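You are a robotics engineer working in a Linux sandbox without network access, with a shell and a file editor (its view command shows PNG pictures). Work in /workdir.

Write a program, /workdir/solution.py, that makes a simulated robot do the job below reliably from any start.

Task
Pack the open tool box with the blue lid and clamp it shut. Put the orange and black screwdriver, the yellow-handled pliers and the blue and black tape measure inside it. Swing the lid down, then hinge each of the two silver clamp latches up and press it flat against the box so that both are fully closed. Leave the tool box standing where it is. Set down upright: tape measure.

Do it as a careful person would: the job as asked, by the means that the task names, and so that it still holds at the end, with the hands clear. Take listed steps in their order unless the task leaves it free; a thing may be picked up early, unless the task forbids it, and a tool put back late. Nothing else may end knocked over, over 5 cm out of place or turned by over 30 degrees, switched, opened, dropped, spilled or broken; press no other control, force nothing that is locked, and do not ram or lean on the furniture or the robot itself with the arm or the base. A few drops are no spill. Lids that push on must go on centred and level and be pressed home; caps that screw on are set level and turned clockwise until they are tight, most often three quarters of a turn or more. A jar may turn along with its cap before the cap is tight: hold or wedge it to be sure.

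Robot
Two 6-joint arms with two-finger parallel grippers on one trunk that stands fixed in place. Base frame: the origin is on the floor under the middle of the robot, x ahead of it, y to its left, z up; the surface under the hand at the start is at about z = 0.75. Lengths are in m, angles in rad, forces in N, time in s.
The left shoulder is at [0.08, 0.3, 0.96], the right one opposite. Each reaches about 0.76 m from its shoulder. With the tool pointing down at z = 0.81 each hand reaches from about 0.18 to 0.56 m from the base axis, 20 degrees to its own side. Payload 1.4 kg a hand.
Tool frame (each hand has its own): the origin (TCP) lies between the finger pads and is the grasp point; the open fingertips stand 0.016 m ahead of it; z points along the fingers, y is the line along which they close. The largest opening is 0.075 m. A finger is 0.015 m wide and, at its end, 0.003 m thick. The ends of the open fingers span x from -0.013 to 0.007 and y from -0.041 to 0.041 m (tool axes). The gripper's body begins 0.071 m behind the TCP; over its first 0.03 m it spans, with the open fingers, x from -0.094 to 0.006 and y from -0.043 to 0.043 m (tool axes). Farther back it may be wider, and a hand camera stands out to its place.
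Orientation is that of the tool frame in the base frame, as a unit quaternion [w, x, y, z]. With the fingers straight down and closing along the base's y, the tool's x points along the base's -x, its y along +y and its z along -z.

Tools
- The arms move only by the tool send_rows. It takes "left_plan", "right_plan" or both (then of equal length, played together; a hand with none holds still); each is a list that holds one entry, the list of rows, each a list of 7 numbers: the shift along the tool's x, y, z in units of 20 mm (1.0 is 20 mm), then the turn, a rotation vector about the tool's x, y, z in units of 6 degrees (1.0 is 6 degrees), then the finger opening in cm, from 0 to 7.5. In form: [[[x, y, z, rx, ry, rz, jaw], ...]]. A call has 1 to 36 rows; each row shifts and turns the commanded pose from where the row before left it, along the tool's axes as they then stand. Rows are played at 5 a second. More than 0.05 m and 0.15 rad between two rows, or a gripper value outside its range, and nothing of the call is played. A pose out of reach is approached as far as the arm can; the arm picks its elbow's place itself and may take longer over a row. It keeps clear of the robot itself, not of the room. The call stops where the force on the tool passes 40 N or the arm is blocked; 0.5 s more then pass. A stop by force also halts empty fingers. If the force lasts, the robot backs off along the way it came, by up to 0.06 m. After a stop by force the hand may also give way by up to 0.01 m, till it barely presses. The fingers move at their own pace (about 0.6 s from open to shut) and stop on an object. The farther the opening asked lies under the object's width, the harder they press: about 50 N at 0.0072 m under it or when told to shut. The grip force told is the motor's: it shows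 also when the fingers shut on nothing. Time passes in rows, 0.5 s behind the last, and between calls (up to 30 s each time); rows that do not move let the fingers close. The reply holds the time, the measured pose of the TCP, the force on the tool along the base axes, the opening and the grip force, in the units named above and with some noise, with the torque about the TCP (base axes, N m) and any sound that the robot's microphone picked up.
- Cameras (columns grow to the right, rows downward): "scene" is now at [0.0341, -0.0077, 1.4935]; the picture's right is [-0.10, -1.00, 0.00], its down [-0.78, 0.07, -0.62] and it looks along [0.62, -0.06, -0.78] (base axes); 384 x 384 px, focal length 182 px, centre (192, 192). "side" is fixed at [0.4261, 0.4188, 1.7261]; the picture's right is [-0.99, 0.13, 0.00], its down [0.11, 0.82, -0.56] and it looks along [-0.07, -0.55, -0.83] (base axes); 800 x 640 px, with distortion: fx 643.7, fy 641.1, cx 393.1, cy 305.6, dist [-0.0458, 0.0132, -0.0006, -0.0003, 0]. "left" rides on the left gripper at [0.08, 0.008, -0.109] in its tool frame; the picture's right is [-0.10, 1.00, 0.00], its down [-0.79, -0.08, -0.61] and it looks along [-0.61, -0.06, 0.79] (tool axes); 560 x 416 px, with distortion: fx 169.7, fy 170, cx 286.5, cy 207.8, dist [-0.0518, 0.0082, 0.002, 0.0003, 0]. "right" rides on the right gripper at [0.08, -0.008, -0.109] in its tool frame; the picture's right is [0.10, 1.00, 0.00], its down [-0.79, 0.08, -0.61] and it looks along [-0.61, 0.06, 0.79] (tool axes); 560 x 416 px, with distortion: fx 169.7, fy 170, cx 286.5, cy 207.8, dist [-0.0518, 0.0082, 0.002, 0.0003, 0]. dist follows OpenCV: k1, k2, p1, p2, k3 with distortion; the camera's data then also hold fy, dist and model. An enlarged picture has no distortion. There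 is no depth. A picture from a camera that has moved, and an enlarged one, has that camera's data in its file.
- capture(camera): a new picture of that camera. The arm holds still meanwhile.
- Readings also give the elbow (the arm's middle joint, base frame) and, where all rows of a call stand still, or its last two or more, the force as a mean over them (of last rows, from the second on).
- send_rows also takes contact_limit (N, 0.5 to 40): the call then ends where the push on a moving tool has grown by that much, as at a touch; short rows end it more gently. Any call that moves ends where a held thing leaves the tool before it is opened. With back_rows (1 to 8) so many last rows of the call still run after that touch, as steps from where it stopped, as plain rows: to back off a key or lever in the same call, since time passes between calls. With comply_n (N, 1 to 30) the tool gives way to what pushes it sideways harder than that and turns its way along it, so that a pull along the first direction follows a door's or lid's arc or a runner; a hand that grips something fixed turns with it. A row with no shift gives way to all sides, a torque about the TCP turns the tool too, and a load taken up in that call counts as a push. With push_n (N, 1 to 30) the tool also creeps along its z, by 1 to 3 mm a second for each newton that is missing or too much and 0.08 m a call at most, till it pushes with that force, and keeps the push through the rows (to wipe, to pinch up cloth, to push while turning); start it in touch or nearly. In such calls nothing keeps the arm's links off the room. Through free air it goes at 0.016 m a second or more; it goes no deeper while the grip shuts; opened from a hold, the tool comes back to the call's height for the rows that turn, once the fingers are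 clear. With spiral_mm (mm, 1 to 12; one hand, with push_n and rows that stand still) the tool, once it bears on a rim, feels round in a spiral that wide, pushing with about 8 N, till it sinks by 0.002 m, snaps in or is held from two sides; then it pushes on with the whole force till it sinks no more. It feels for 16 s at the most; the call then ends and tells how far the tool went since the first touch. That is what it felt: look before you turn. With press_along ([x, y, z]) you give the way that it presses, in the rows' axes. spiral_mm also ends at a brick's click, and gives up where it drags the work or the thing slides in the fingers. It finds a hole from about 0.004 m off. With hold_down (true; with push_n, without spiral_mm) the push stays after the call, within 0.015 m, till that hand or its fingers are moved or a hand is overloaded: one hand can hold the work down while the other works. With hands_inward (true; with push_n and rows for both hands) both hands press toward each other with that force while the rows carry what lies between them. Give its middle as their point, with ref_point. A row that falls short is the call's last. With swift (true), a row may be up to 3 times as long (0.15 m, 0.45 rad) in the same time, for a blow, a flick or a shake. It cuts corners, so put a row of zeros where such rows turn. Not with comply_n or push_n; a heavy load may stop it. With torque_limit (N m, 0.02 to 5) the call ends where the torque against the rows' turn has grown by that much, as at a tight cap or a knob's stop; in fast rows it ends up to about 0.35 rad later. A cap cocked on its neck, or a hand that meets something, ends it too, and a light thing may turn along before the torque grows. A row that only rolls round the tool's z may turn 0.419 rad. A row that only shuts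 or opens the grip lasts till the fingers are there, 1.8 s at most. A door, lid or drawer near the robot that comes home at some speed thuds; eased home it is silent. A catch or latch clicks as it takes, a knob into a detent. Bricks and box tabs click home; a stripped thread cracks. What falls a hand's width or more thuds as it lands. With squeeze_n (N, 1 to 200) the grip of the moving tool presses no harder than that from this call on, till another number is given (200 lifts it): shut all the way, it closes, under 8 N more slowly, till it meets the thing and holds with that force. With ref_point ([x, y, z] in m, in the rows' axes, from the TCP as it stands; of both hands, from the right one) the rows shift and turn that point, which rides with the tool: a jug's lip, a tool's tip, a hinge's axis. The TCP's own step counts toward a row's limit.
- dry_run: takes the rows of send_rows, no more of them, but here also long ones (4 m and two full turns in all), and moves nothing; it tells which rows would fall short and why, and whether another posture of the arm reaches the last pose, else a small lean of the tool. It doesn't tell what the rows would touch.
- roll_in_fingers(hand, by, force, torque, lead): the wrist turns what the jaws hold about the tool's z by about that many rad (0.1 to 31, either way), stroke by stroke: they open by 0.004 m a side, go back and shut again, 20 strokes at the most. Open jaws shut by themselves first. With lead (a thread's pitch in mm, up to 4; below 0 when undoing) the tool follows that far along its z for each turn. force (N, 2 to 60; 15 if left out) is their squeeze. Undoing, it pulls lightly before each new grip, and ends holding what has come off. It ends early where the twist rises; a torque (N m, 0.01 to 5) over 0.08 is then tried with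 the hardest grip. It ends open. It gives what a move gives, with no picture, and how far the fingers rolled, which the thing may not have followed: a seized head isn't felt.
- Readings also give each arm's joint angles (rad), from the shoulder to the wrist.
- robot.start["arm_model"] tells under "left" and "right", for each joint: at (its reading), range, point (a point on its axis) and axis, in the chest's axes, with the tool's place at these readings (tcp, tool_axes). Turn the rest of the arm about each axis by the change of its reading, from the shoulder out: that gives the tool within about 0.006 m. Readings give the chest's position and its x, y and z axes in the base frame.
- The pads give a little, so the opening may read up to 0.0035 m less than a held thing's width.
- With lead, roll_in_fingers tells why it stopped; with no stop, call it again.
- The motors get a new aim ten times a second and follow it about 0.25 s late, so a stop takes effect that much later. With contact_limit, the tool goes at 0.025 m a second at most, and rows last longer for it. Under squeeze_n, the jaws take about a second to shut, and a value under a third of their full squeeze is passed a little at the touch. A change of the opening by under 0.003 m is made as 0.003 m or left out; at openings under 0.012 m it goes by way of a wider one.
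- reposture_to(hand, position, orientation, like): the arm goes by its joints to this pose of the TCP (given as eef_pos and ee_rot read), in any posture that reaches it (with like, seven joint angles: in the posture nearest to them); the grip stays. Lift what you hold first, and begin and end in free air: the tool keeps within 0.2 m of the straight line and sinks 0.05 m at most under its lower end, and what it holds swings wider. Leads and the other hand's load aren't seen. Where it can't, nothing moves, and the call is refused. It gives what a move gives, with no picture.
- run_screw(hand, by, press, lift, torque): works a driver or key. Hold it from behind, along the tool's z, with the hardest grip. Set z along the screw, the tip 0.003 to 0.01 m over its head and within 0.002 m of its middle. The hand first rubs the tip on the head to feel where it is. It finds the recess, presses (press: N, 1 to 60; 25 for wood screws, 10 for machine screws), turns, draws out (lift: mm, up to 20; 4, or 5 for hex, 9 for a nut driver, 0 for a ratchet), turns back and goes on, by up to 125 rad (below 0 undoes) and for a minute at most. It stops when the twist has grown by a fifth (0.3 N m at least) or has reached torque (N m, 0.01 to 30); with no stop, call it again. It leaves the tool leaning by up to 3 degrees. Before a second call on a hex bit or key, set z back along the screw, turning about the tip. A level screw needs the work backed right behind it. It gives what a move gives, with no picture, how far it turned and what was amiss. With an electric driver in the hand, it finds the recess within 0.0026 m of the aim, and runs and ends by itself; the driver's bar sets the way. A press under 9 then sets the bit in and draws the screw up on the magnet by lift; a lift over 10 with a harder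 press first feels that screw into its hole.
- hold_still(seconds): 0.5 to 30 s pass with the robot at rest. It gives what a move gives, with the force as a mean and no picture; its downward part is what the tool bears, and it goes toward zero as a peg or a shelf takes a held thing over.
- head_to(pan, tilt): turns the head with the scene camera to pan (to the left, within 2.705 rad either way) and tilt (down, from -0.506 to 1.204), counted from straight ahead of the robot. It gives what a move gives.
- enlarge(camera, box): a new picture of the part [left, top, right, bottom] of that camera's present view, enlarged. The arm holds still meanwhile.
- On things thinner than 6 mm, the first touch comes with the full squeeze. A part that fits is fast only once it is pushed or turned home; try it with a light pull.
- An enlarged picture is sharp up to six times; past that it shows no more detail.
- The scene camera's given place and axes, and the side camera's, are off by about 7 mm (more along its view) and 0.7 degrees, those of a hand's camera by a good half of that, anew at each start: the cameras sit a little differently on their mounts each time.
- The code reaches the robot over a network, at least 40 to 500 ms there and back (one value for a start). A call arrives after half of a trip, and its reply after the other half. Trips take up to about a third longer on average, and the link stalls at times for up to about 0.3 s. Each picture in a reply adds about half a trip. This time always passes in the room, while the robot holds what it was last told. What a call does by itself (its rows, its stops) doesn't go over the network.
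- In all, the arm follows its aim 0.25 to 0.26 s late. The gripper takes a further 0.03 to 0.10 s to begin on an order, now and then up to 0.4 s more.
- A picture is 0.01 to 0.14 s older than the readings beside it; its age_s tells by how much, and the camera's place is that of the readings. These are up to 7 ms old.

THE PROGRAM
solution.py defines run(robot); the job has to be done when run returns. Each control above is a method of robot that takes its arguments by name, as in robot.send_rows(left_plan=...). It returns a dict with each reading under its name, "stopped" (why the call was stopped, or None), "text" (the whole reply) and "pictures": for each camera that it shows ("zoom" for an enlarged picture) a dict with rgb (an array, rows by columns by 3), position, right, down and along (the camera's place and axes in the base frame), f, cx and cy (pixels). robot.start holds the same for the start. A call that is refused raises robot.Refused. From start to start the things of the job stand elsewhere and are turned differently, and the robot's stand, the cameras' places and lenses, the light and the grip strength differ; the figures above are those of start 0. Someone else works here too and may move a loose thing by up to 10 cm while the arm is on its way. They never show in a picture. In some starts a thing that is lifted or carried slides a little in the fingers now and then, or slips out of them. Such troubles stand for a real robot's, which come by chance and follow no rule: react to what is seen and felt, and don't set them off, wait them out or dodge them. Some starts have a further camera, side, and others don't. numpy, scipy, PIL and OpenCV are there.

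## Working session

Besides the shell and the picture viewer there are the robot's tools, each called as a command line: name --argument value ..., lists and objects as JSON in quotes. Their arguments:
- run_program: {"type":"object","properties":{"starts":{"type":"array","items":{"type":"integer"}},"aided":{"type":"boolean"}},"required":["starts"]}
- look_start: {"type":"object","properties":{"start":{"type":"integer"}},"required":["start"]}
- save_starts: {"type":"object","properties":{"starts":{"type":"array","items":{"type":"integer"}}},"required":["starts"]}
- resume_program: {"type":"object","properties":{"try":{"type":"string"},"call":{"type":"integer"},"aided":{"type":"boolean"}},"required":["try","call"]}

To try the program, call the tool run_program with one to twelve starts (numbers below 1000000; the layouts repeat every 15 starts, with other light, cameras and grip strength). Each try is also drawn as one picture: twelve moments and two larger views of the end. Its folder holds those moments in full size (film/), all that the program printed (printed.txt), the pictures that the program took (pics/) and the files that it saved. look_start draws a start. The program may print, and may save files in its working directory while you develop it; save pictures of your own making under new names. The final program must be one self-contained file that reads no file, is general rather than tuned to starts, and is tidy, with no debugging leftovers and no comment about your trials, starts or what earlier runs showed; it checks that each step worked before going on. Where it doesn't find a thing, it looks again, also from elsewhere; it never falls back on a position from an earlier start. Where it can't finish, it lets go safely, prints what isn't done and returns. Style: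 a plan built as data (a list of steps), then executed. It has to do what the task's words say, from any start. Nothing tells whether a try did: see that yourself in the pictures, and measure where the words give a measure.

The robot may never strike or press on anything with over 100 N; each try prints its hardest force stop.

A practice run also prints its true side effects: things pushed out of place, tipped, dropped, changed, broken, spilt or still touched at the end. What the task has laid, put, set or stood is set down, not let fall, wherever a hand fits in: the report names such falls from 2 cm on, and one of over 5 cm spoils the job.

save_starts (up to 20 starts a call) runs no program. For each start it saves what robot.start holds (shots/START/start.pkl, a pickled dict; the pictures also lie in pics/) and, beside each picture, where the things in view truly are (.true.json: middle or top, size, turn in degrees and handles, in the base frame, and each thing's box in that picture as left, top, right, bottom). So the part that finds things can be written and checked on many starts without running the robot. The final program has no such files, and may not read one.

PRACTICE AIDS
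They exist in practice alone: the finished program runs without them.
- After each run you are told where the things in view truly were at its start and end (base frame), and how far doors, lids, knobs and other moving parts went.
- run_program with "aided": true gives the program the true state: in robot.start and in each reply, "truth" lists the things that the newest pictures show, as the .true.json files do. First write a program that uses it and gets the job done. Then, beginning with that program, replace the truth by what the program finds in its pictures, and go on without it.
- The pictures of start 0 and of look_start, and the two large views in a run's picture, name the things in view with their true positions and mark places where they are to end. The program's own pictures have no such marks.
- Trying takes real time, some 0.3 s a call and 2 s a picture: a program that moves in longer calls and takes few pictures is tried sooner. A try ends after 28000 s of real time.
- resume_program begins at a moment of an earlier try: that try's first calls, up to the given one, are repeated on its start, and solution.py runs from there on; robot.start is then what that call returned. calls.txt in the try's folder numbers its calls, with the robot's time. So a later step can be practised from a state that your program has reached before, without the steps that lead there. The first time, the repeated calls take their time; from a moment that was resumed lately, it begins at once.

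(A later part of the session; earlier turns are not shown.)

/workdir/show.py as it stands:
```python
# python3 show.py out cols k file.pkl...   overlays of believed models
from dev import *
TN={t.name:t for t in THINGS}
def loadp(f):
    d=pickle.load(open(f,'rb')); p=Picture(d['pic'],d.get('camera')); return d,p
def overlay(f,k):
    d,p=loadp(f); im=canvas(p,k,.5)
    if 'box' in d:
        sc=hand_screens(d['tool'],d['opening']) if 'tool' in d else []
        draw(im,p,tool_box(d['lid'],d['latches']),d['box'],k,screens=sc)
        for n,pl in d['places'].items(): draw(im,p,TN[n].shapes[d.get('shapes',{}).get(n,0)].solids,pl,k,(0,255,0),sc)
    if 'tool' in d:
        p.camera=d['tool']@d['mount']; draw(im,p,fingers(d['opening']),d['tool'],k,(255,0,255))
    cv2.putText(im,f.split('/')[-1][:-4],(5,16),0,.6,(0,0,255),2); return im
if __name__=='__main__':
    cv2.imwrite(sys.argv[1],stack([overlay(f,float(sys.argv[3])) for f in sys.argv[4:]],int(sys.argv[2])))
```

```bash
cd /workdir && cat parts/20_models.py parts/30_vision.py
```

```text
# ---------------------------------------------------------------------------------------------
# Shapes. Each thing has its origin on the surface that it rests on, x along it and z up.
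# ---------------------------------------------------------------------------------------------

TABLE = 0.75
WIDE, HOVER = 0.075, 0.04
FULL_GAPE = 25 * DEG

# The tool box: x along it, y from the latches to the hinge.
BOX_X, BOX_Y, RIM, WALL = 0.2, 0.1, 0.123, 0.004
LID_THICK, LID_OPEN = 0.054, 105 * DEG
LATCH_X, LATCH_WIDTH, LATCH_OPEN, LATCH_RAISED = 0.112, 0.04, 90 * DEG, 13 * DEG
WALLS = ([((-BOX_X, BOX_X), ys, (0, RIM)) for ys in ((-BOX_Y, WALL - BOX_Y), (BOX_Y - WALL, BOX_Y))]
         + [(xs, (-BOX_Y, BOX_Y), (0, RIM)) for xs in ((-BOX_X, WALL - BOX_X), (BOX_X - WALL, BOX_X))])


def lid_frame(angle):
    """On the hinge; the lid lies along -y, and z points out of its top."""
    return shift(0, 0.102, 0.124) @ turn(-X, angle)


def latch_frame(side, angle):
    """On a latch's pin; the latch lies along z, and y points to its inner face."""
    return shift(side * LATCH_X, -0.105, 0.091) @ turn(X, angle)


BODY = block((-BOX_X, BOX_X), (-BOX_Y, BOX_Y), (0, RIM), 'dark')
LID = block((-BOX_X, BOX_X), (-0.202, -0.002), (0, LID_THICK), 'blue')
LATCH = block((-0.02, 0.02), (-0.011, -0.008), (0.004, 0.05), 'light')
LATCH_IN_DETAIL = [block((-0.019, 0.019), (-0.011, -0.0085), (-0.002, 0.0485), 'light'),
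                   block((-0.019, 0.019), (-0.011, 0), (0.0455, 0.0485), 'light'),
                   block((-0.0145, 0.0145), (-0.0225, -0.011), (0.046, 0.049), 'light')]


def tool_box(lid, latches):
    """The box's solids in its own frame; latches maps each side, -1 or 1, to that latch's angle."""
    return [BODY, LID.placed(lid_frame(lid))] + [LATCH.placed(latch_frame(*latch)) for latch in latches.items()]


@dataclass(frozen=True, eq=False)
class Grip:
    """A place on a thing for the fingers, and what holding it there makes of the thing."""
    spot: np.ndarray    # the pose between the fingertips, which close along its y
    seat: np.ndarray    # the same on the thing as it is held
    outcome: int        # which of its shapes the thing has when held
    width: float        # between the closed fingers
    opening: float      # of the fingers, on the way in
    leeway: tuple       # how far the hand may lean sideways, be twisted, and lie off the spot
    rock: float         # how far the thing may lean sideways as it is set down
    drawback: float = 0.0
    slant: float = 0.0  # of the way in, from straight down about the spot's y
    tilt: float = 45 * DEG  # how far the hand may point off that way

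    @property
    def loose(self):
        return min(self.width + 0.016, self.opening)

    @property
    def above(self):
        """From the spot to where the way in begins."""
        return shift(HOVER * np.tan(self.slant), 0, HOVER)


@dataclass(frozen=True, eq=False)
class Shape:
    """One way in which a thing can lie."""
    solids: list
    mark: tuple         # the colour that gives it away, and the middle of that colour
    balls: np.ndarray   # rows of (x, y, z, radius) of balls that cover it
    grips: list         # the first is the best one to pack it by
    boxy: bool = False  # whether it is tall, with flat sides
    fallen: bool = False

    @property
    def crowding(self):
        """How much of the margin round the hand may be given up to get at it."""
        return 0.007 if self.fallen else 0


@dataclass(frozen=True, eq=False)
class Thing:
    name: str
    shapes: list        # the first is the one that it is packed in
    berth: tuple        # the stretches of x and y in the box that are kept for it


@dataclass(frozen=True, eq=False)
class Body:
    """A thing's shape at a pose, or at each of a stack of poses."""
    shape: Shape
    pose: np.ndarray

    def carried(self, frame):
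        return Body(self.shape, frame @ self.pose)

    def solids(self):
        return [solid.placed(self.pose) for solid in self.shape.solids]

    def balls(self):
        return carry(self.pose, self.shape.balls[:, :3]), self.shape.balls[:, 3]


def screwdriver():
    solids = [rod([(x, 0, 0.0155, radius) for x, radius in sections], colour) for colour, sections in (
        ('orange', [(-0.055, 0.007), (-0.051, 0.013), (-0.045, 0.016), (-0.038, 0.0163)]),
        ('dark', [(-0.038, 0.0163), (0.002, 0.0163), (0.027, 0.0128)]),
        ('orange', [(0.027, 0.0125), (0.045, 0.013), (0.051, 0.009)]),
        (None, [(0.051, 0.003), (0.152, 0.003)]))]
    balls = np.array([(x, 0, 0.0155, 0.017) for x in (-0.038, -0.012, 0.014, 0.038)]
                     + [(x, 0, 0.0155, 0.007) for x in (0.065, 0.085, 0.105, 0.125, 0.146)])
    handle = shift(z=0.0155)
    grip = Grip(handle, handle, 0, 0.032, 0.06, (16 * DEG, 30 * DEG, 0.02), 25 * DEG)
    return Shape(solids, ('orange', (0, 0, 0.016)), balls, [grip])


def pliers(gape):
    """Pliers that stand open by an angle. Held by both handles they shut; held by one they may fall open."""
    def half(side, angle):
        return shift(0.044) @ turn(Z, -side * angle / 2) @ shift(-0.044)

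    solids, balls, grips = [], [], []
    for side in (-1, 1):
        frame = half(side, gape)
        parts = [rod([(x, side * y, 0.008, radius) for x, y, radius in sections], 'yellow') for sections in (
            [(-0.088, 0.0215, 0.0045), (-0.084, 0.0217, 0.006), (-0.04, 0.021, 0.0063)],
            [(-0.04, 0.021, 0.0063), (-0.01, 0.0175, 0.0065), (0.013, 0.0135, 0.007)])]
        solids += [part.placed(frame) for part in parts + [block((0.016, 0.085), (-0.011, 0.011), (0.002, 0.013))]]
        cover = np.array([(x, side * 0.019, 0.008, 0.009) for x in (-0.08, -0.06, -0.04, -0.02, 0)]
                         + [(x, -side * 0.003, 0.008, 0.011) for x in (0.03, 0.053, 0.075)])
        balls.append(np.column_stack([carry(frame, cover[:, :3]), cover[:, 3]]))
        handle = shift(-0.015, side * 0.018, 0.008) @ turn(Z, -side * 6.5 * DEG)
        grips.append(Grip(frame @ handle, half(side, FULL_GAPE) @ handle, -1, 0.014, 0.028,
                          (20 * DEG, 10 * DEG, 0.006), 14 * DEG, drawback=0.4))
    # The wider they gape, the nearer to the joint the fingers have to go to get round both handles.
    along, width = (np.interp(gape, [0, FULL_GAPE], ends) for ends in ([-0.015, 0.003], [0.052, 0.047]))
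    x, _, z = carry(half(1, gape), [along, width / 2, 0.008])[0]
    both = Grip(shift(x, 0, z), shift(along, 0, z), 0, width, WIDE, (4 * DEG, 8 * DEG, 0.002), 20 * DEG)
    return Shape(solids, ('yellow', (-0.038, 0, 0.008)), np.vstack(balls), [both] + grips)


def tape_measure():
    """Its shapes: upright, and lying on either side. One side's blue disc bears a label, the other's a clip."""
    def profile(inset):
        return [(inset - 0.035, inset), (0.0365 - inset, inset), (0.0365 - inset, 0.02),
                *arc(0.0005, 0.0315, 0.037 - inset, 0, 180)]

    def face(side):
        """The parts of a disc that lie beside, above and below what covers its middle."""
        x, z = np.array(arc(0, 0, 0.0275, step=3)).T
        parts = (x < -0.019, x > 0.019, z < -0.011, z > 0.011) if side < 0 else (x < -0.01, x > 0.0125, z < -0.021)
        return [slab(list(zip(x[part] - 0.0015, z[part] + 0.034)), (side * 0.0165, side * 0.0175), 'azure')
                for part in parts]

    case = [Solid([(x, side * y, z) for side in (-1, 1) for y, inset in ((0.012, 0), (0.0165, 0.0045))
                   for x, z in profile(inset)], 'dark'),
            rod([(0.037, 0, 0, 0.009), (0.039, 0, 0, 0.007)], 'azure').placed(shift(z=0.0315) @ turn(Y, -54 * DEG))]
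    balls = np.array([(x, 0, z, 0.022) for x in (-0.018, 0.018) for z in (0.016, 0.044)])
    grips = [Grip(shift(z=z), shift(z=z), 0, 0.033, WIDE, (lean * DEG, 0, 0.006), 4 * DEG, drawback)
             for z, lean, drawback in ((0.04, 20, 0), (0.05, 28, 0.4))]
    # While it stands, the lower halves of the discs are in the shade.
    discs = [slab(arc(-0.001, 0.0335, 0.0285, first, first + 180), (side * 0.0165, side * 0.019), colour)
             for side in (-1, 1) for first, colour in ((0, 'azure'), (180, None))]
    shapes = [Shape(case + discs, ('azure', (0, 0, 0.04)), balls, grips, boxy=True)]
    for side in (-1, 1):
        laid = shift(0, side * 0.0335, 0.016) @ turn(X, side * 90 * DEG)
        ends, flat = facing([0, -side * 0.008, 0.023], side * Y, Z), shift(z=0.006)
        grips = [Grip(laid @ ends, ends, 0, 0.0715, WIDE, (3 * DEG, 0, 0.002), DEG, slant=45 * DEG, tilt=12 * DEG),
                 Grip(flat, flat, len(shapes), 0.066, WIDE, (10 * DEG, 0, 0.002), 4 * DEG, drawback=1)]
        shapes.append(Shape([solid.placed(laid) for solid in case + face(side)], ('azure', (0, 0, 0.033)),
                            np.column_stack([carry(laid, balls[:, :3]), balls[:, 3]]), grips, boxy=True, fallen=True))
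    return shapes


THINGS = (Thing('screwdriver', [screwdriver()], ((-0.06, 0.16), (0.03, 0.08))),
          Thing('pliers', [pliers(gape) for gape in np.linspace(0, FULL_GAPE, 7)], ((-0.06, 0.14), (-0.07, 0.0))),
          Thing('tape measure', tape_measure(), ((-0.19, -0.085), (-0.055, 0.035))))


def fingers(opening):
    """The two fingers in the tool frame: wedges, straight on the camera's side and slanted on the other."""
    sections = [[(x, opening / 2 + y, z) for x in xs for y in (0.0004, thickness)] for z, xs, thickness in (
        (0.016, (0.0048, -0.0053), 0.0032), (0.0046, (0.0033, -0.0169), 0.0056),
        (-0.03, (0.0067, -0.038), 0.0129), (-0.05, (0.008, -0.08), 0.024))]
    return [Solid(np.vstack(sections[k:k + 2]) * [1, side, 1], colour)
            for side in (-1, 1) for k, colour in enumerate(('dark', 'dark', None))]


def hand_screens(tool, opening):
    """What a hand hides from its own camera, with a little to spare."""
    parts = [Solid([(x, side * (opening / 2 + y), z) for y, z, xs in (
        (-0.003, 0.02, (0.009, -0.008)), (0.006, 0.02, (0.009, -0.008)),
        (-0.003, -0.066, (0.009, -0.09)), (0.034, -0.06, (0.009, -0.09))) for x in xs]) for side in (-1, 1)]
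    parts += [block((-0.095, 0.004), (-0.048, 0.048), (-0.105, -0.052)),
              block((-0.076, -0.012), (-0.032, 0.032), (-0.22, -0.1))]
    return [part.placed(tool) for part in parts]


# ---------------------------------------------------------------------------------------------
# Vision: the outlines of coloured models are fitted to the edges in a picture.
# ---------------------------------------------------------------------------------------------

ON_TABLE = (0.03, 0.03, 0, 0, 0, 0.4)


def ramp(value, low, high):
    return np.clip((value - low) / (high - low), 0, 1)


class Picture:
    """A picture with its camera, and maps of how far each pixel has each colour."""

    def __init__(self, data, camera=None):
        axes = np.column_stack([data[key] for key in ('right', 'down', 'along')])
        self.camera = facing(data['position'], axes[:, 2], axes[:, 0]) if camera is None else camera
        self.focal = np.array([data['f'], data.get('fy', data['f'])])
        self.centre = np.array([data['cx'], data['cy']]) - 0.5
        self.distortion = np.array(data.get('dist', np.zeros(5)), float)
        self.size = np.array(data['rgb'].shape[1::-1])
        rgb = cv2.GaussianBlur(np.asarray(data['rgb'], np.float32), (0, 0), 0.7)
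        light = rgb.mean(axis=2)
        greyish = np.ptp(rgb, axis=2) < 0.3 * light
        self.rgb = rgb / np.median(rgb[greyish & (light >= np.percentile(light[greyish], 85))], axis=0)
        red, green, blue = np.moveaxis(np.log(self.rgb + 0.06), 2, 0)
        light = self.rgb.mean(axis=2)
        bluish, warm = ramp(blue - red, 0.15, 0.4), ramp(red - blue, 0.25, 0.55) * ramp(light, 0.1, 0.25)
        plain, hue = (1 - bluish) * (1 - warm), np.arctan2(green - blue, red - green) / DEG
        self.maps = {'blue': bluish,
                     'azure': bluish * ramp(np.abs(hue + 110), 22, 12),
                     'yellow': warm * ramp(np.abs(hue - 80), 22, 14),
                     'orange': warm * ramp(np.abs(hue - 39), 20, 13),
                     'dark': plain * ramp(light, 0.55, 0.3),
                     'light': plain * ramp(light, 0.3, 0.55),
                     'pale': plain * ramp(light, 0.55, 0.7)}

    @property
    def eye(self):
        return self.camera[:3, 3]

    def pixels(self, points):
        """Where points of the room show. Points far out of view get a pixel outside the picture."""
        x, y, z = np.moveaxis((points - self.eye) @ self.camera[:3, :3], -1, 0)
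        hidden = 2.4 * z < np.hypot(x, y) + 0.01
        x, y = x / np.where(hidden, 1, z), y / np.where(hidden, 1, z)
        k1, k2, p1, p2, k3 = self.distortion
        r2 = x * x + y * y
        gain = 1 + r2 * (k1 + r2 * (k2 + r2 * k3))
        bent = np.stack([x * gain + 2 * p1 * x * y + p2 * (r2 + 2 * x * x),
                         y * gain + 2 * p2 * x * y + p1 * (r2 + 2 * y * y)], axis=-1)
        return np.where(hidden[..., None], -1e4, self.centre + self.focal * bent)

    def points_at(self, pixels, height):
        """The points at a given height that show at these pixels."""
        flat = cv2.undistortPoints(((pixels - self.centre) / self.focal)[:, None], np.eye(3), self.distortion)
        rays = np.column_stack([flat[:, 0], np.ones(len(pixels))]) @ self.camera[:3, :3].T
        return self.eye + rays * (height - self.eye[2]) / np.minimum(rays[:, 2:], -1e-3)

    def across(self, frame, points, ways):
        """The pixels of points on a model's outline, and the outline's normals there."""
        pixels = self.pixels(carry(frame, points))
        along = unit(self.pixels(carry(frame, points + 1e-5 * ways)) - pixels + 1e-12)
        return pixels, along[:, ::-1] * [-1, 1]

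    def shows(self, pixels):
        return np.all((pixels > 3) & (pixels < self.size - 4), axis=-1)

    @staticmethod
    def read(image, pixels):
        return cv2.remap(image, pixels.astype(np.float32), None, cv2.INTER_LINEAR, borderMode=cv2.BORDER_REPLICATE)

    def edges(self, pixels, normals, colour, reach):
        """How far along each normal the colour ends, and how clear that edge is (0 to 1).

        Where the colour goes on all the way, as with black before black, the clarity is not a number.
        """
        gap = 5
        offsets = np.arange(-2 * reach - gap, 2 * reach + gap + 1) / 2
        track = pixels[:, None] + offsets[:, None] * normals[:, None]
        share, rgb = self.read(self.maps[colour], track), self.read(self.rgb, track)
        ending = np.clip(share[:, :-2 * gap] - share[:, 2 * gap:], 0, 1)
        contrast = np.linalg.norm(rgb[:, gap + 1:1 - gap] - rgb[:, gap - 1:-1 - gap], axis=2)
        offsets = offsets[gap:-gap]
        merit = ending * contrast * np.exp(-0.7 * (offsets / reach) ** 2)
        best = merit.argmax(axis=1)
        peak = (np.abs(np.arange(len(offsets)) - best[:, None]) <= 2) * merit ** 2 + 1e-15
        clarity = np.where(share.min(axis=1) > 0.6, np.nan, ending[np.arange(len(best)), best])
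        return peak @ offsets / peak.sum(axis=1), clarity


def in_sight(eye, points, screens):
    seen = np.ones(len(points), bool)
    for screen in screens:
        seen &= screen.entry(eye, points) > 1
    return seen


def visible_outline(picture, solids, frame, screens, spacing):
    """Yields (solid, points, ways) for the stretches of a model's outline that the camera sees."""
    eye = carry(inverse(frame), picture.eye)[0]
    for solid in solids:
        if solid.colour is None:
            continue
        points, ways = solid.outline(eye, spacing)
        seen = picture.shows(picture.pixels(carry(frame, points)))
        beyond = points + 1.5 / picture.focal[0] * np.cross(points - eye, ways)
        entries = np.array([np.full(len(points), 1e9) if other is solid else other.entry(eye, beyond) for other in solids])
        alike = np.array([other is not solid and other.colour in (solid.colour, None) for other in solids])
        seen &= (entries.min(axis=0) > 0.97) & ~alike[entries.argmin(axis=0)]
        seen &= in_sight(picture.eye, carry(frame, points), screens)
        if seen.any():
            yield solid, points[seen], ways[seen]


def contrast(picture, solids, frame):
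    """How far edges between any colours bear out a model's outline (0 to 1). This serves for shiny metal."""
    stretches = [picture.across(frame, points, ways)
                 for _, points, ways in visible_outline(picture, solids, frame, (), 2 / picture.focal[0])]
    if not stretches:
        return 0.0
    pixels, normals = np.concatenate(stretches, axis=1)
    shifts = np.mgrid[-3:4, -3:4].reshape(2, -1).T
    outer, inner = (np.log(picture.read(picture.rgb, pixels + way + shifts[:, None]) + 0.06)
                    for way in (normals, -normals))
    steps = ramp(np.linalg.norm(outer - inner, axis=2), 0.03, 0.2)
    return np.max(steps.mean(axis=1) - 0.005 * dot(shifts, shifts))


class Fit:
    """A model's pose, fitted to the edges in a picture.

    slack: how far the pose may be off, as shifts along and turns about the pivot's axes (the room's,
    if there is no pivot). reach: how far from the guess edges are looked for.
    support: the share of the visible outline that the picture bears out.
    """

    def __init__(self, picture, solids, guess, slack, screens=(), pivot=None, reach=0.02):
        self.picture, self.pose, self.support, self.count = picture, guess, 0.0, 0
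        corners = carry(guess, np.vstack([solid.corners for solid in solids]))
        distance = np.linalg.norm(corners - picture.eye, axis=1).mean()
        spacing = np.clip(np.ptp(corners, axis=0).max() / distance / 40, 2 / picture.focal[0], 0.03)
        pivot = pose(guess[:3, 3]) if pivot is None else pivot

        def poses(amounts):
            return pivot @ nudged(np.eye(4), *np.split(amounts * slack, 2, axis=-1)) @ inverse(pivot) @ guess

        amounts = np.zeros(6)
        for span in np.geomspace(max(reach / distance * picture.focal[0], 3), 3, 7).round().astype(int):
            self.match(solids, screens, spacing, span)
            if len(self.points) < 8:
                return
            for _ in range(3):
                misses = self.misses(poses(amounts + np.vstack([np.zeros(6), 1e-3 * np.eye(6)])))
                slopes, miss = (misses[1:] - misses[0]).T / 1e-3, misses[0]
                scale, prior = span / 3, len(miss) / 25
                weight = self.clarity / (1 + (miss / scale) ** 2) ** 2 / scale ** 2 * (np.abs(slopes).max(axis=1) < 1e3)
                amounts -= np.linalg.solve(slopes.T * weight @ slopes + prior * np.eye(6),
                                           slopes.T @ (weight * miss) + prior * amounts)
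            self.pose = poses(amounts)
        self.count = len(miss)
        self.support = np.mean((np.abs(miss) < max(1.5, 0.0015 / distance * picture.focal[0])) & (self.clarity > 0.3))

    @property
    def merit(self):
        return self.support * np.sqrt(self.count)

    def match(self, solids, screens, spacing, span):
        """Pairs points of the outline with the edges that lie across them, at most span pixels away."""
        picture, rows = self.picture, [np.zeros((0, 7))]
        for solid, points, ways in visible_outline(picture, solids, self.pose, screens, spacing):
            pixels, normals = picture.across(self.pose, points, ways)
            offsets, clarity = picture.edges(pixels, normals, solid.colour, span)
            rows.append(np.column_stack([points, normals, dot(pixels, normals) + offsets, clarity])[np.isfinite(clarity)])
        rows = np.vstack(rows)
        self.points, self.normals, self.edges, self.clarity = rows[:, :3], rows[:, 3:5], rows[:, 5], rows[:, 6]

    def misses(self, frame):
        """By how many pixels the paired points miss their edges with the model at a pose."""
        return dot(self.picture.pixels(carry(frame, self.points)), self.normals) - self.edges


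def best_of(fits, least=0.0):
    """The fit of most merit among those with a least merit, if there is one."""
    return max((fit for fit in fits if fit.merit >= least), key=lambda fit: fit.merit, default=None)


def best_fit(picture, solids, guesses, slack, screens=(), pivot=None, reach=0.02):
    """The fit with the most support from several guesses, polished."""
    best = best_of(Fit(picture, solids, guess, slack, screens, pivot, reach) for guess in guesses)
    return Fit(picture, solids, best.pose, slack, screens, pivot, reach / 2)


def search_picture(picture, solids, mark, ground, allowed, screens):
    """Fits of a model that rests on the ground, one for each patch of its mark's colour.

    allowed(points) tells where the model's parts may lie.
    """
    colour, middle = mark
    rows, columns = np.nonzero(picture.maps[colour] > 0.6)
    if len(rows) < 8:
        return []
    pixels = np.column_stack([columns, rows])[::1 + len(rows) // 3000].astype(float)
    points = picture.points_at(pixels, ground + middle[2])
    points = points[allowed(points) & in_sight(picture.eye, points, screens)]
    size = np.ptp(np.vstack([solid.corners for solid in solids if solid.colour == colour]), axis=0).max()
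    parts = np.array([solid.corners.mean(axis=0) for solid in solids])
    fits = []
    while len(points) >= 8 and len(fits) < 4:
        seeds = points[::1 + len(points) // 100]
        near = np.linalg.norm(points - seeds[:, None], axis=2) < size
        patch = near[near.sum(axis=1).argmax()]
        guesses = pose(points[patch].mean(axis=0)) @ turn(Z, np.arange(12) * 30 * DEG) @ pose(-np.array(middle))
        tries = [Fit(picture, solids, guess, ON_TABLE, screens, reach=size / 4) for guess in guesses]
        best = best_of(fit for fit in tries if allowed(carry(fit.pose, parts)).all())
        if best:
            fits.append(Fit(picture, solids, best.pose, ON_TABLE, screens, reach=size / 8))
        points = points[~patch]
    return fits
```

```bash
cd /workdir && cut -c1-200 runs/032_start3/log.txt | grep -v 'grip 0.075\|find screw\|find pli' | awk '/TOPPLED/{p=1} p' | head -60
```

```text
[86 220s] TOPPLED box [ 0.622 -0.056] -45 | 105.0 | 90.0 | 90.0 | cros [-230 -200   15] y-90 t0 | plie [-237  199    8] y-90 t1 | tape [-48 -11  20] y102 t90
[89 227s] 027_scene.pkl box [ 0.621 -0.061] -43.9 lid 105 latches 90.0 90.0 
      TRUE box [ 0.622 -0.056] -45 | 105.0 | 90.0 | 90.0 | cros [-230 -200   15] y-90 t0 | plie [-237  199    8] y-90 t1 | tape [-48 -11  20] y102 t90
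[89 227s]   find tape measure True sup 0.69 n 98 (1, '[-48 -11   4] y106')
[89 227s] ===== put the tape measure in the box
[89 227s] PLAN tape measure grip 1 right rating 0.47 z [ 0.42 -0.16 -0.9 ] y [ 0.    0.98 -0.17] rest [  13 -287    0] y142
[91 262s] 028_sight.pkl right sup 0.71 n 102 err [ 1.1 -1.3 -0.6] [ 0.  -0.1 -0. ] 
[91 262s]   follow True sup 0.59 n 100 1 [-50  -6   1] y110
[95 266s] 029_sight.pkl right sup 0.82 n 80 err [ 0.5  0.3 -1.1] [-0.  -0.2  0. ] 
[95 266s]   follow False sup 0.00 n 0 1 [-50  -6   4] y110
>> While trying to put the tape measure in the box: the hand does not find the tape measure in the place expected.
[98 274s] 030_scene.pkl box [ 0.62  -0.061] -43.9 lid 105 latches 90.0 90.0 
      TRUE box [ 0.622 -0.056] -45 | 105.0 | 90.0 | 90.0 | cros [-230 -200   15] y-90 t0 | plie [-237  199    8] y-90 t1 | tape [-48 -11  20] y102 t90
[98 274s]   find tape measure True sup 0.68 n 98 (1, '[-47  -9   1] y105')
[98 274s] ===== put the tape measure in the box
[98 274s] PLAN tape measure grip 1 right rating 0.36 z [ 0.41 -0.16 -0.9 ] y [ 0.    0.98 -0.17] rest [  51 -320    0] y100
[100 310s] 031_sight.pkl right sup 0.76 n 108 err [ 1.1 -1.3 -0.6] [-0.1 -0.1  0. ] 
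[100 310s]   follow True sup 0.65 n 86 1 [-50  -5   1] y100
[105 315s] 032_sight.pkl right sup 0.84 n 83 err [ 0.7 -0.9 -3.3] [ 0.1  0.1 -0.2] 
[105 315s]   follow False sup 0.00 n 0 1 [-50  -5   4] y100
>> While trying to put the tape measure in the box: the hand does not find the tape measure in the place expected.
[108 323s] 033_scene.pkl box [ 0.62  -0.061] -43.9 lid 105 latches 90.0 90.0 
      TRUE box [ 0.622 -0.056] -45 | 105.0 | 90.0 | 90.0 | cros [-230 -200   15] y-90 t0 | plie [-237  199    8] y-90 t1 | tape [-48 -11  20] y102 t90
[108 323s]   find tape measure True sup 0.68 n 99 (1, '[-46  -9   1] y104')
[108 323s] ===== put the tape measure in the box
[108 323s] PLAN tape measure grip 1 right rating 0.32 z [ 0.41 -0.15 -0.9 ] y [ 0.    0.99 -0.16] rest [  68 -308    1] y105
[110 358s] 034_sight.pkl right sup 0.76 n 107 err [ 1.3 -1.7 -0.8] [-0.1 -0.1 -0. ] 
[110 358s]   follow True sup 0.58 n 83 1 [-50  -6   1] y109
[115 364s] 035_sight.pkl right sup 0.77 n 77 err [ 0.3  1.  -1.9] [-0.  0.  0.] 
[115 364s]   follow False sup 0.00 n 0 1 [-50  -6   4] y109
>> While trying to put the tape measure in the box: the hand does not find the tape measure in the place expected.
[118 372s] 036_scene.pkl box [ 0.621 -0.061] -43.9 lid 105 latches 90.0 90.0 
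      TRUE box [ 0.622 -0.056] -45 | 105.0 | 90.0 | 90.0 | cros [-230 -200   15] y-90 t0 | plie [-237  199    8] y-90 t1 | tape [-48 -11  20] y102 t90
[118 372s]   find tape measure True sup 0.69 n 97 (1, '[-47  -9   1] y105')
[118 372s] ===== put the tape measure in the box
[118 372s] PLAN tape measure grip 1 right rating 0.37 z [ 0.41 -0.16 -0.9 ] y [ 0.    0.98 -0.17] rest [ -15 -271    0] y113
[120 407s] 037_sight.pkl right sup 0.79 n 107 err [ 1.2 -1.3 -0.6] [-0.1 -0.   0.1] 
[120 407s]   follow True sup 0.59 n 82 1 [-48  -8   3] y96
[123 410s] 038_sight.pkl right sup 0.82 n 76 err [-0.   1.7 -2. ] [0.  0.1 0. ] 
[123 410s]   follow False sup 0.00 n 0 1 [-48  -8   4] y96
>> While trying to put the tape measure in the box: the hand does not find the tape measure in the place expected.
[126 418s] 039_scene.pkl box [ 0.621 -0.061] -43.9 lid 105 latches 90.0 90.0 
      TRUE box [ 0.622 -0.056] -45 | 105.0 | 90.0 | 90.0 | cros [-230 -200   15] y-90 t0 | plie [-237  199    8] y-90 t1 | tape [-48 -11  20] y102 t90
[126 418s]   find tape measure True sup 0.70 n 99 (1, '[-47 -10   3] y104')
[126 418s] ===== put the tape measure in the box
[126 418s] PLAN tape measure grip 1 right rating 0.42 z [ 0.42 -0.16 -0.89] y [ 0.    0.98 -0.17] rest [  49 -253    0] y100
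[128 454s] 040_sight.pkl right sup 0.77 n 104 err [ 1.3 -1.4 -0.6] [-0.1 -0.1 -0. ] 
[128 454s]   follow True sup 0.60 n 77 1 [-49  -7   2] y112
[131 457s] 041_sight.pkl right sup 0.81 n 79 err [ 1.2 -1.  -2.7] [ 0.1  0.2 -0.1] 
[131 457s]   follow False sup 0.00 n 0 1 [-49  -7   4] y112
>> While trying to put the tape measure in the box: the hand does not find the tape measure in the place expected.
[134 465s] 042_scene.pkl box [ 0.621 -0.061] -43.9 lid 105 latches 90.0 90.0 
      TRUE box [ 0.622 -0.056] -45 | 105.0 | 90.0 | 90.0 | cros [-230 -200   15] y-90 t0 | plie [-237  199    8] y-90 t1 | tape [-48 -11  20] y102 t90
[134 465s]   find tape measure True sup 0.67 n 97 (1, '[-47 -10   2] y110')
>> RESULT True 90 -> 90 [(0, False), (4, False)]
[134 465s] END box [ 0.622 -0.056] -45 | 105.0 | 90.0 | 90.0 | cros [-230 -200   15] y-90 t0 | plie [-237  199    8] y-90 t1 | tape [-48 -11  20] y102 t90
```

```bash
cd /workdir && cat parts/50_arm.py
```

```text
# ---------------------------------------------------------------------------------------------
# The arms
# ---------------------------------------------------------------------------------------------

class Trouble(Exception):
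    """Something did not go as planned. The step is taken up again from what is seen."""


class Slip(Trouble):
    """What the fingers held has left them."""


class Calibration:
    """What an arm's readings don't tell: how its base is shifted, its joints are offset and its camera sits."""

    SPREAD = np.array([0.018, 0.018, 0.007] + [0.02, 0.025, 0.025, 0.05, 0.035, 0.07] + [0.004] * 3 + [0.005] * 3)

    def __init__(self, kinematics, mount):
        self.kinematics, self.nominal_mount, self.views = kinematics, mount, []
        self.adopt(np.zeros(15))

    def adopt(self, amounts):
        self.amounts = amounts
        self.base, self.offsets, by, spin = np.split(amounts * self.SPREAD, [3, 9, 12])
        self.mount = nudged(self.nominal_mount, by, spin)

    def true(self, reading):
        return moved(self.kinematics.bent(reading, self.offsets), self.base)

    def read(self, tool):
        return self.kinematics.bent(moved(tool, -self.base), -self.offsets)

    def add(self, fit, reading=None, frame=np.eye(4)):
        """Learns from the fit of a model of known frame; without a reading, the model is part of the hand."""
        self.views.append((fit, reading, frame))
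        self.adopt(least_squares(self.misses, self.amounts, loss='soft_l1', ftol=1e-4).x)

    def misses(self, amounts):
        self.adopt(amounts)
        misses = [amounts]
        for fit, reading, frame in self.views:
            camera = self.mount if reading is None else self.true(reading) @ self.mount
            miss = fit.misses(fit.picture.camera @ inverse(camera) @ frame)
            trust = fit.clarity * (np.abs(fit.misses(fit.pose)) < 2)
            misses.append(miss * np.sqrt(trust * 25 / fit.count))
        return np.concatenate(misses)


class Arm:
    """One arm with its camera. Poses given to it are true ones: it allows for the error of its readings."""

    def __init__(self, robot, side):
        start = robot.start
        self.robot, self.side = robot, side
        self.kinematics = Kinematics(start['arm_model'][side], np.array(start['chest position']))
        self.take(start)
        self.aim, self.jaw = self.reading, WIDE
        self.error, self.lag = np.zeros((2, 3)), np.zeros((2, 3))
        self.mount = inverse(self.reading) @ Picture(start['pictures'][side]).camera
        self.calibration, self.calibrated = Calibration(self.kinematics, self.mount), False
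        self.load = None
        outward = np.sign(self.kinematics.base[1])
        self.rest = pose(self.kinematics.base + [0.29, 0.09 * outward, 0.04]) @ turn(Y, -15 * DEG) @ DOWN
        centres, radii = self.kinematics.balls(self.rest, WIDE)
        twin = centres * [1, -1, 1]
        self.twin = bounding(np.eye(4), np.vstack([twin - radii[:, None], twin + radii[:, None]]))

    def take(self, reply):
        w, x, y, z = reply[self.side + '_ee_rot']
        self.reading = pose(reply[self.side + '_eef_pos'], Rotation.from_quat([x, y, z, w]).as_matrix())
        self.opening, self.text = float(reply[self.side + '_opening']), reply.get('text', '')
        self.force = np.array(reply[self.side + '_ft_force'])

    @property
    def pose(self):
        return nudged(self.calibration.true(self.reading), *self.error)

    @property
    def body(self):
        """The other arm at rest and the robot's platform: where it is, and where the arm's own guard takes it to be."""
        beside = shift(0.25, self.kinematics.base[1] / 2, 0.8) @ DOWN
        drift = difference(beside, self.calibration.true(beside))[0]
        return [self.twin] + [Obstacle(pose(by), *PLATFORM) for by in (self.calibration.base - 0.01 * X, drift)]

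    def as_read(self, tool):
        return self.calibration.read(nudged(tool, *-self.error))

    def margin(self, tool):
        return self.kinematics.margin(moved(tool, -self.calibration.base), -self.calibration.offsets)

    def room(self, tool, obstacles, opening, load=None, ground=TABLE):
        """The least distance from the arm and a load to the robot, the obstacles and the ground.

        The fingertips may touch the ground.
        """
        centres, radii = self.kinematics.balls(tool, opening)
        tips = radii < 0.009
        if load:
            more_centres, more_radii = load.carried(tool).balls()
            centres, radii = np.concatenate([centres, more_centres], axis=-2), np.append(radii, more_radii)
            tips = np.append(tips, more_radii < 0)
        above = np.where(tips, 1, centres[..., 2] - radii - ground + 0.01).min(axis=-1)
        doubt = 0 if self.calibrated else 0.02
        return np.minimum(above, clearance(centres, radii, obstacles + self.body)) - doubt

    def rating(self, tool, obstacles, opening, ample=0.015, crowding=0):
        """1 or more where a pose has ample reach and room, below 0 where it cannot be taken."""
        rating = self.margin(tool) / 0.25
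        near = rating > -0.5
        rating[near] = np.minimum(rating[near], (self.room(tool[near], obstacles, opening) + crowding) / ample)
        return rating

    def play(self, aims, **options):
        """Sends one row for each commanded pose."""
        heard = ''
        for first in range(0, len(aims), 36):
            chunk = np.array([self.aim, *aims[first:first + 36]])
            by, spin = (np.einsum('ni,nij->nj', step, chunk[:-1, :3, :3])
                        for step in difference(chunk[:-1], chunk[1:]))
            rows = np.column_stack([by / 0.02, spin / (6 * DEG), np.full(len(by), min(100 * self.jaw, 7.5))])
            reply = self.robot.send_rows(**{self.side + '_plan': [rows.tolist()]}, **options)
            self.take(reply)
            heard += self.text
            if reply['stopped'] or 'out of reach' in self.text:
                self.aim, self.lag = self.reading, np.zeros((2, 3))
                if 'left the tool' in self.text:
                    raise Slip(f'the {self.side} hand lost what it held')
                raise Trouble(f'the {self.side} arm stopped: {reply["stopped"] or "out of reach"}')
            self.aim = chunk[-1]
        self.text = heard

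    def move(self, *goals, step=0.03):
        """Goes through the goals in straight lines, by at most a step in each row."""
        aims = [self.aim]
        for goal in goals:
            aims.extend(between(aims[-1], nudged(self.as_read(goal), *self.lag), step, min(0.13, 8 * step)))
        self.play(aims[1:])

    def settle(self, goal, tolerance=0.0015, rounds=4, weights=(1, 1, 1)):
        """Aims beyond the goal until the soft joints have really brought the hand there."""
        for _ in range(rounds):
            by, spin = difference(self.pose, goal)
            by = by * weights
            if np.linalg.norm(by) < tolerance and np.linalg.norm(spin) < 10 * tolerance:
                break
            self.lag = np.clip(self.lag + 0.9 * np.array([by, spin]), [[-0.03], [-0.15]], [[0.03], [0.15]])
            self.move(goal, step=0.02)

    def lower(self, goal, above=0.02):
        """Goes straight down toward a pose, and on, until the hand or its load rests on something."""
        self.settle(moved(goal, above * Z), weights=(1, 1, 0))
        heights, forces = [self.pose[2, 3]], [self.force[2]]
        for height in np.arange(above - 0.006, -0.035, -0.006):
            aim = moved(goal, height * Z)
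            self.move(aim)
            heights.append(self.pose[2, 3])
            forces.append(self.force[2])
            stalls = len(heights) > 4 and heights[-3] - heights[-1] < 0.004
            presses = len(heights) > 2 and heights[-2] - heights[-1] < 0.004 and forces[-1] > min(forces[1:]) + 7
            if stalls or presses:
                self.move(moved(aim, 0.005 * Z))
                return
            if heights[-1] > goal[2, 3] + 0.003:
                self.lag[:, :2] += 0.6 * np.array(difference(self.pose, aim))[:, :2]
        raise Trouble(f'the {self.side} hand met nothing to rest on')

    def grip(self, opening, force=200, rows=3):
        """Works the fingers. A thing that shifts as they close is not lost yet: their opening tells."""
        self.jaw = opening
        with suppress(Slip):
            self.play([self.aim] * rows, squeeze_n=force)

    def holds(self, grip):
        return self.jaw == 0 and abs(self.opening - grip.width) < 0.006

    def let_go(self, opening):
        """Opens the fingers, if there is anything between them, and rises."""
        self.load = None
        if self.opening > 0.005:
            self.grip(opening, rows=4)
        self.rise()

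    def rise(self):
        self.move(moved(self.pose, 0.045 * Z), step=0.01)

    def put_down(self):
        """Sets what is still in the fingers down on whatever lies below."""
        self.grip(0, rows=4)
        if self.opening > 0.005:
            centres, radii = self.load.carried(self.pose).balls()
            height = (centres[:, 2] - radii).min() - TABLE
            self.lower(moved(self.pose, -height * Z), above=height)
        self.let_go(min(self.opening + 0.018, WIDE))

    def look(self):
        """A picture from the hand, with its camera where it is believed to be."""
        picture = Picture(self.robot.capture(camera=self.side)['pictures'][self.side])
        self.reading = picture.camera @ inverse(self.mount)
        picture.camera = self.pose @ self.calibration.mount
        return picture

    def screens(self):
        return hand_screens(self.pose, self.opening)

    def learn(self, solids, frame, screens):
        """Improves the calibration by how the fingers and a thing of known place show. Tells whether that does."""
        picture = self.look()
        about, spins = pose(picture.eye), 4 * DEG * np.vstack([np.zeros(3), np.eye(3), -np.eye(3)])
        guesses = nudged(about, np.zeros(3), spins) @ inverse(about) @ frame
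        far = best_fit(picture, solids, guesses, [0.02] * 3 + [0.1] * 3, self.screens() + screens, self.pose, 0.03)
        near = Fit(picture, fingers(self.opening), self.pose, [0.005] * 3 + [0] * 3, reach=0.01)
        if near.support > 0.7 and near.count > 20:
            self.calibration.add(near)
        shows = far.support > 0.55 and far.count > 50
        if shows:
            self.calibration.add(far, self.reading, frame)
        return shows

    def sight(self, solids, frame, screens):
        """Takes out what error is left in this posture, by how a thing of known place shows. Gives the picture."""
        self.error[:] = 0
        picture = self.look()
        fit = Fit(picture, solids, frame, [0.003] * 3 + [0.006] * 3, self.screens() + screens, self.pose, 0.015)
        if fit.support > 0.5:
            correction = frame @ inverse(fit.pose)
            self.error[:] = difference(self.pose, correction @ self.pose)
            picture.camera = correction @ picture.camera
        elif fit.support < 0.15 and fit.count >= 40 and not self.load:
            raise Trouble(f'the {self.side} hand has lost its bearings')
        return picture
```

```bash
cd /workdir && python3 show.py v.png 2 1.0 runs/032_start3/028_sight.pkl runs/032_start3/029_sight.pkl
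```

```text
(no output)
```

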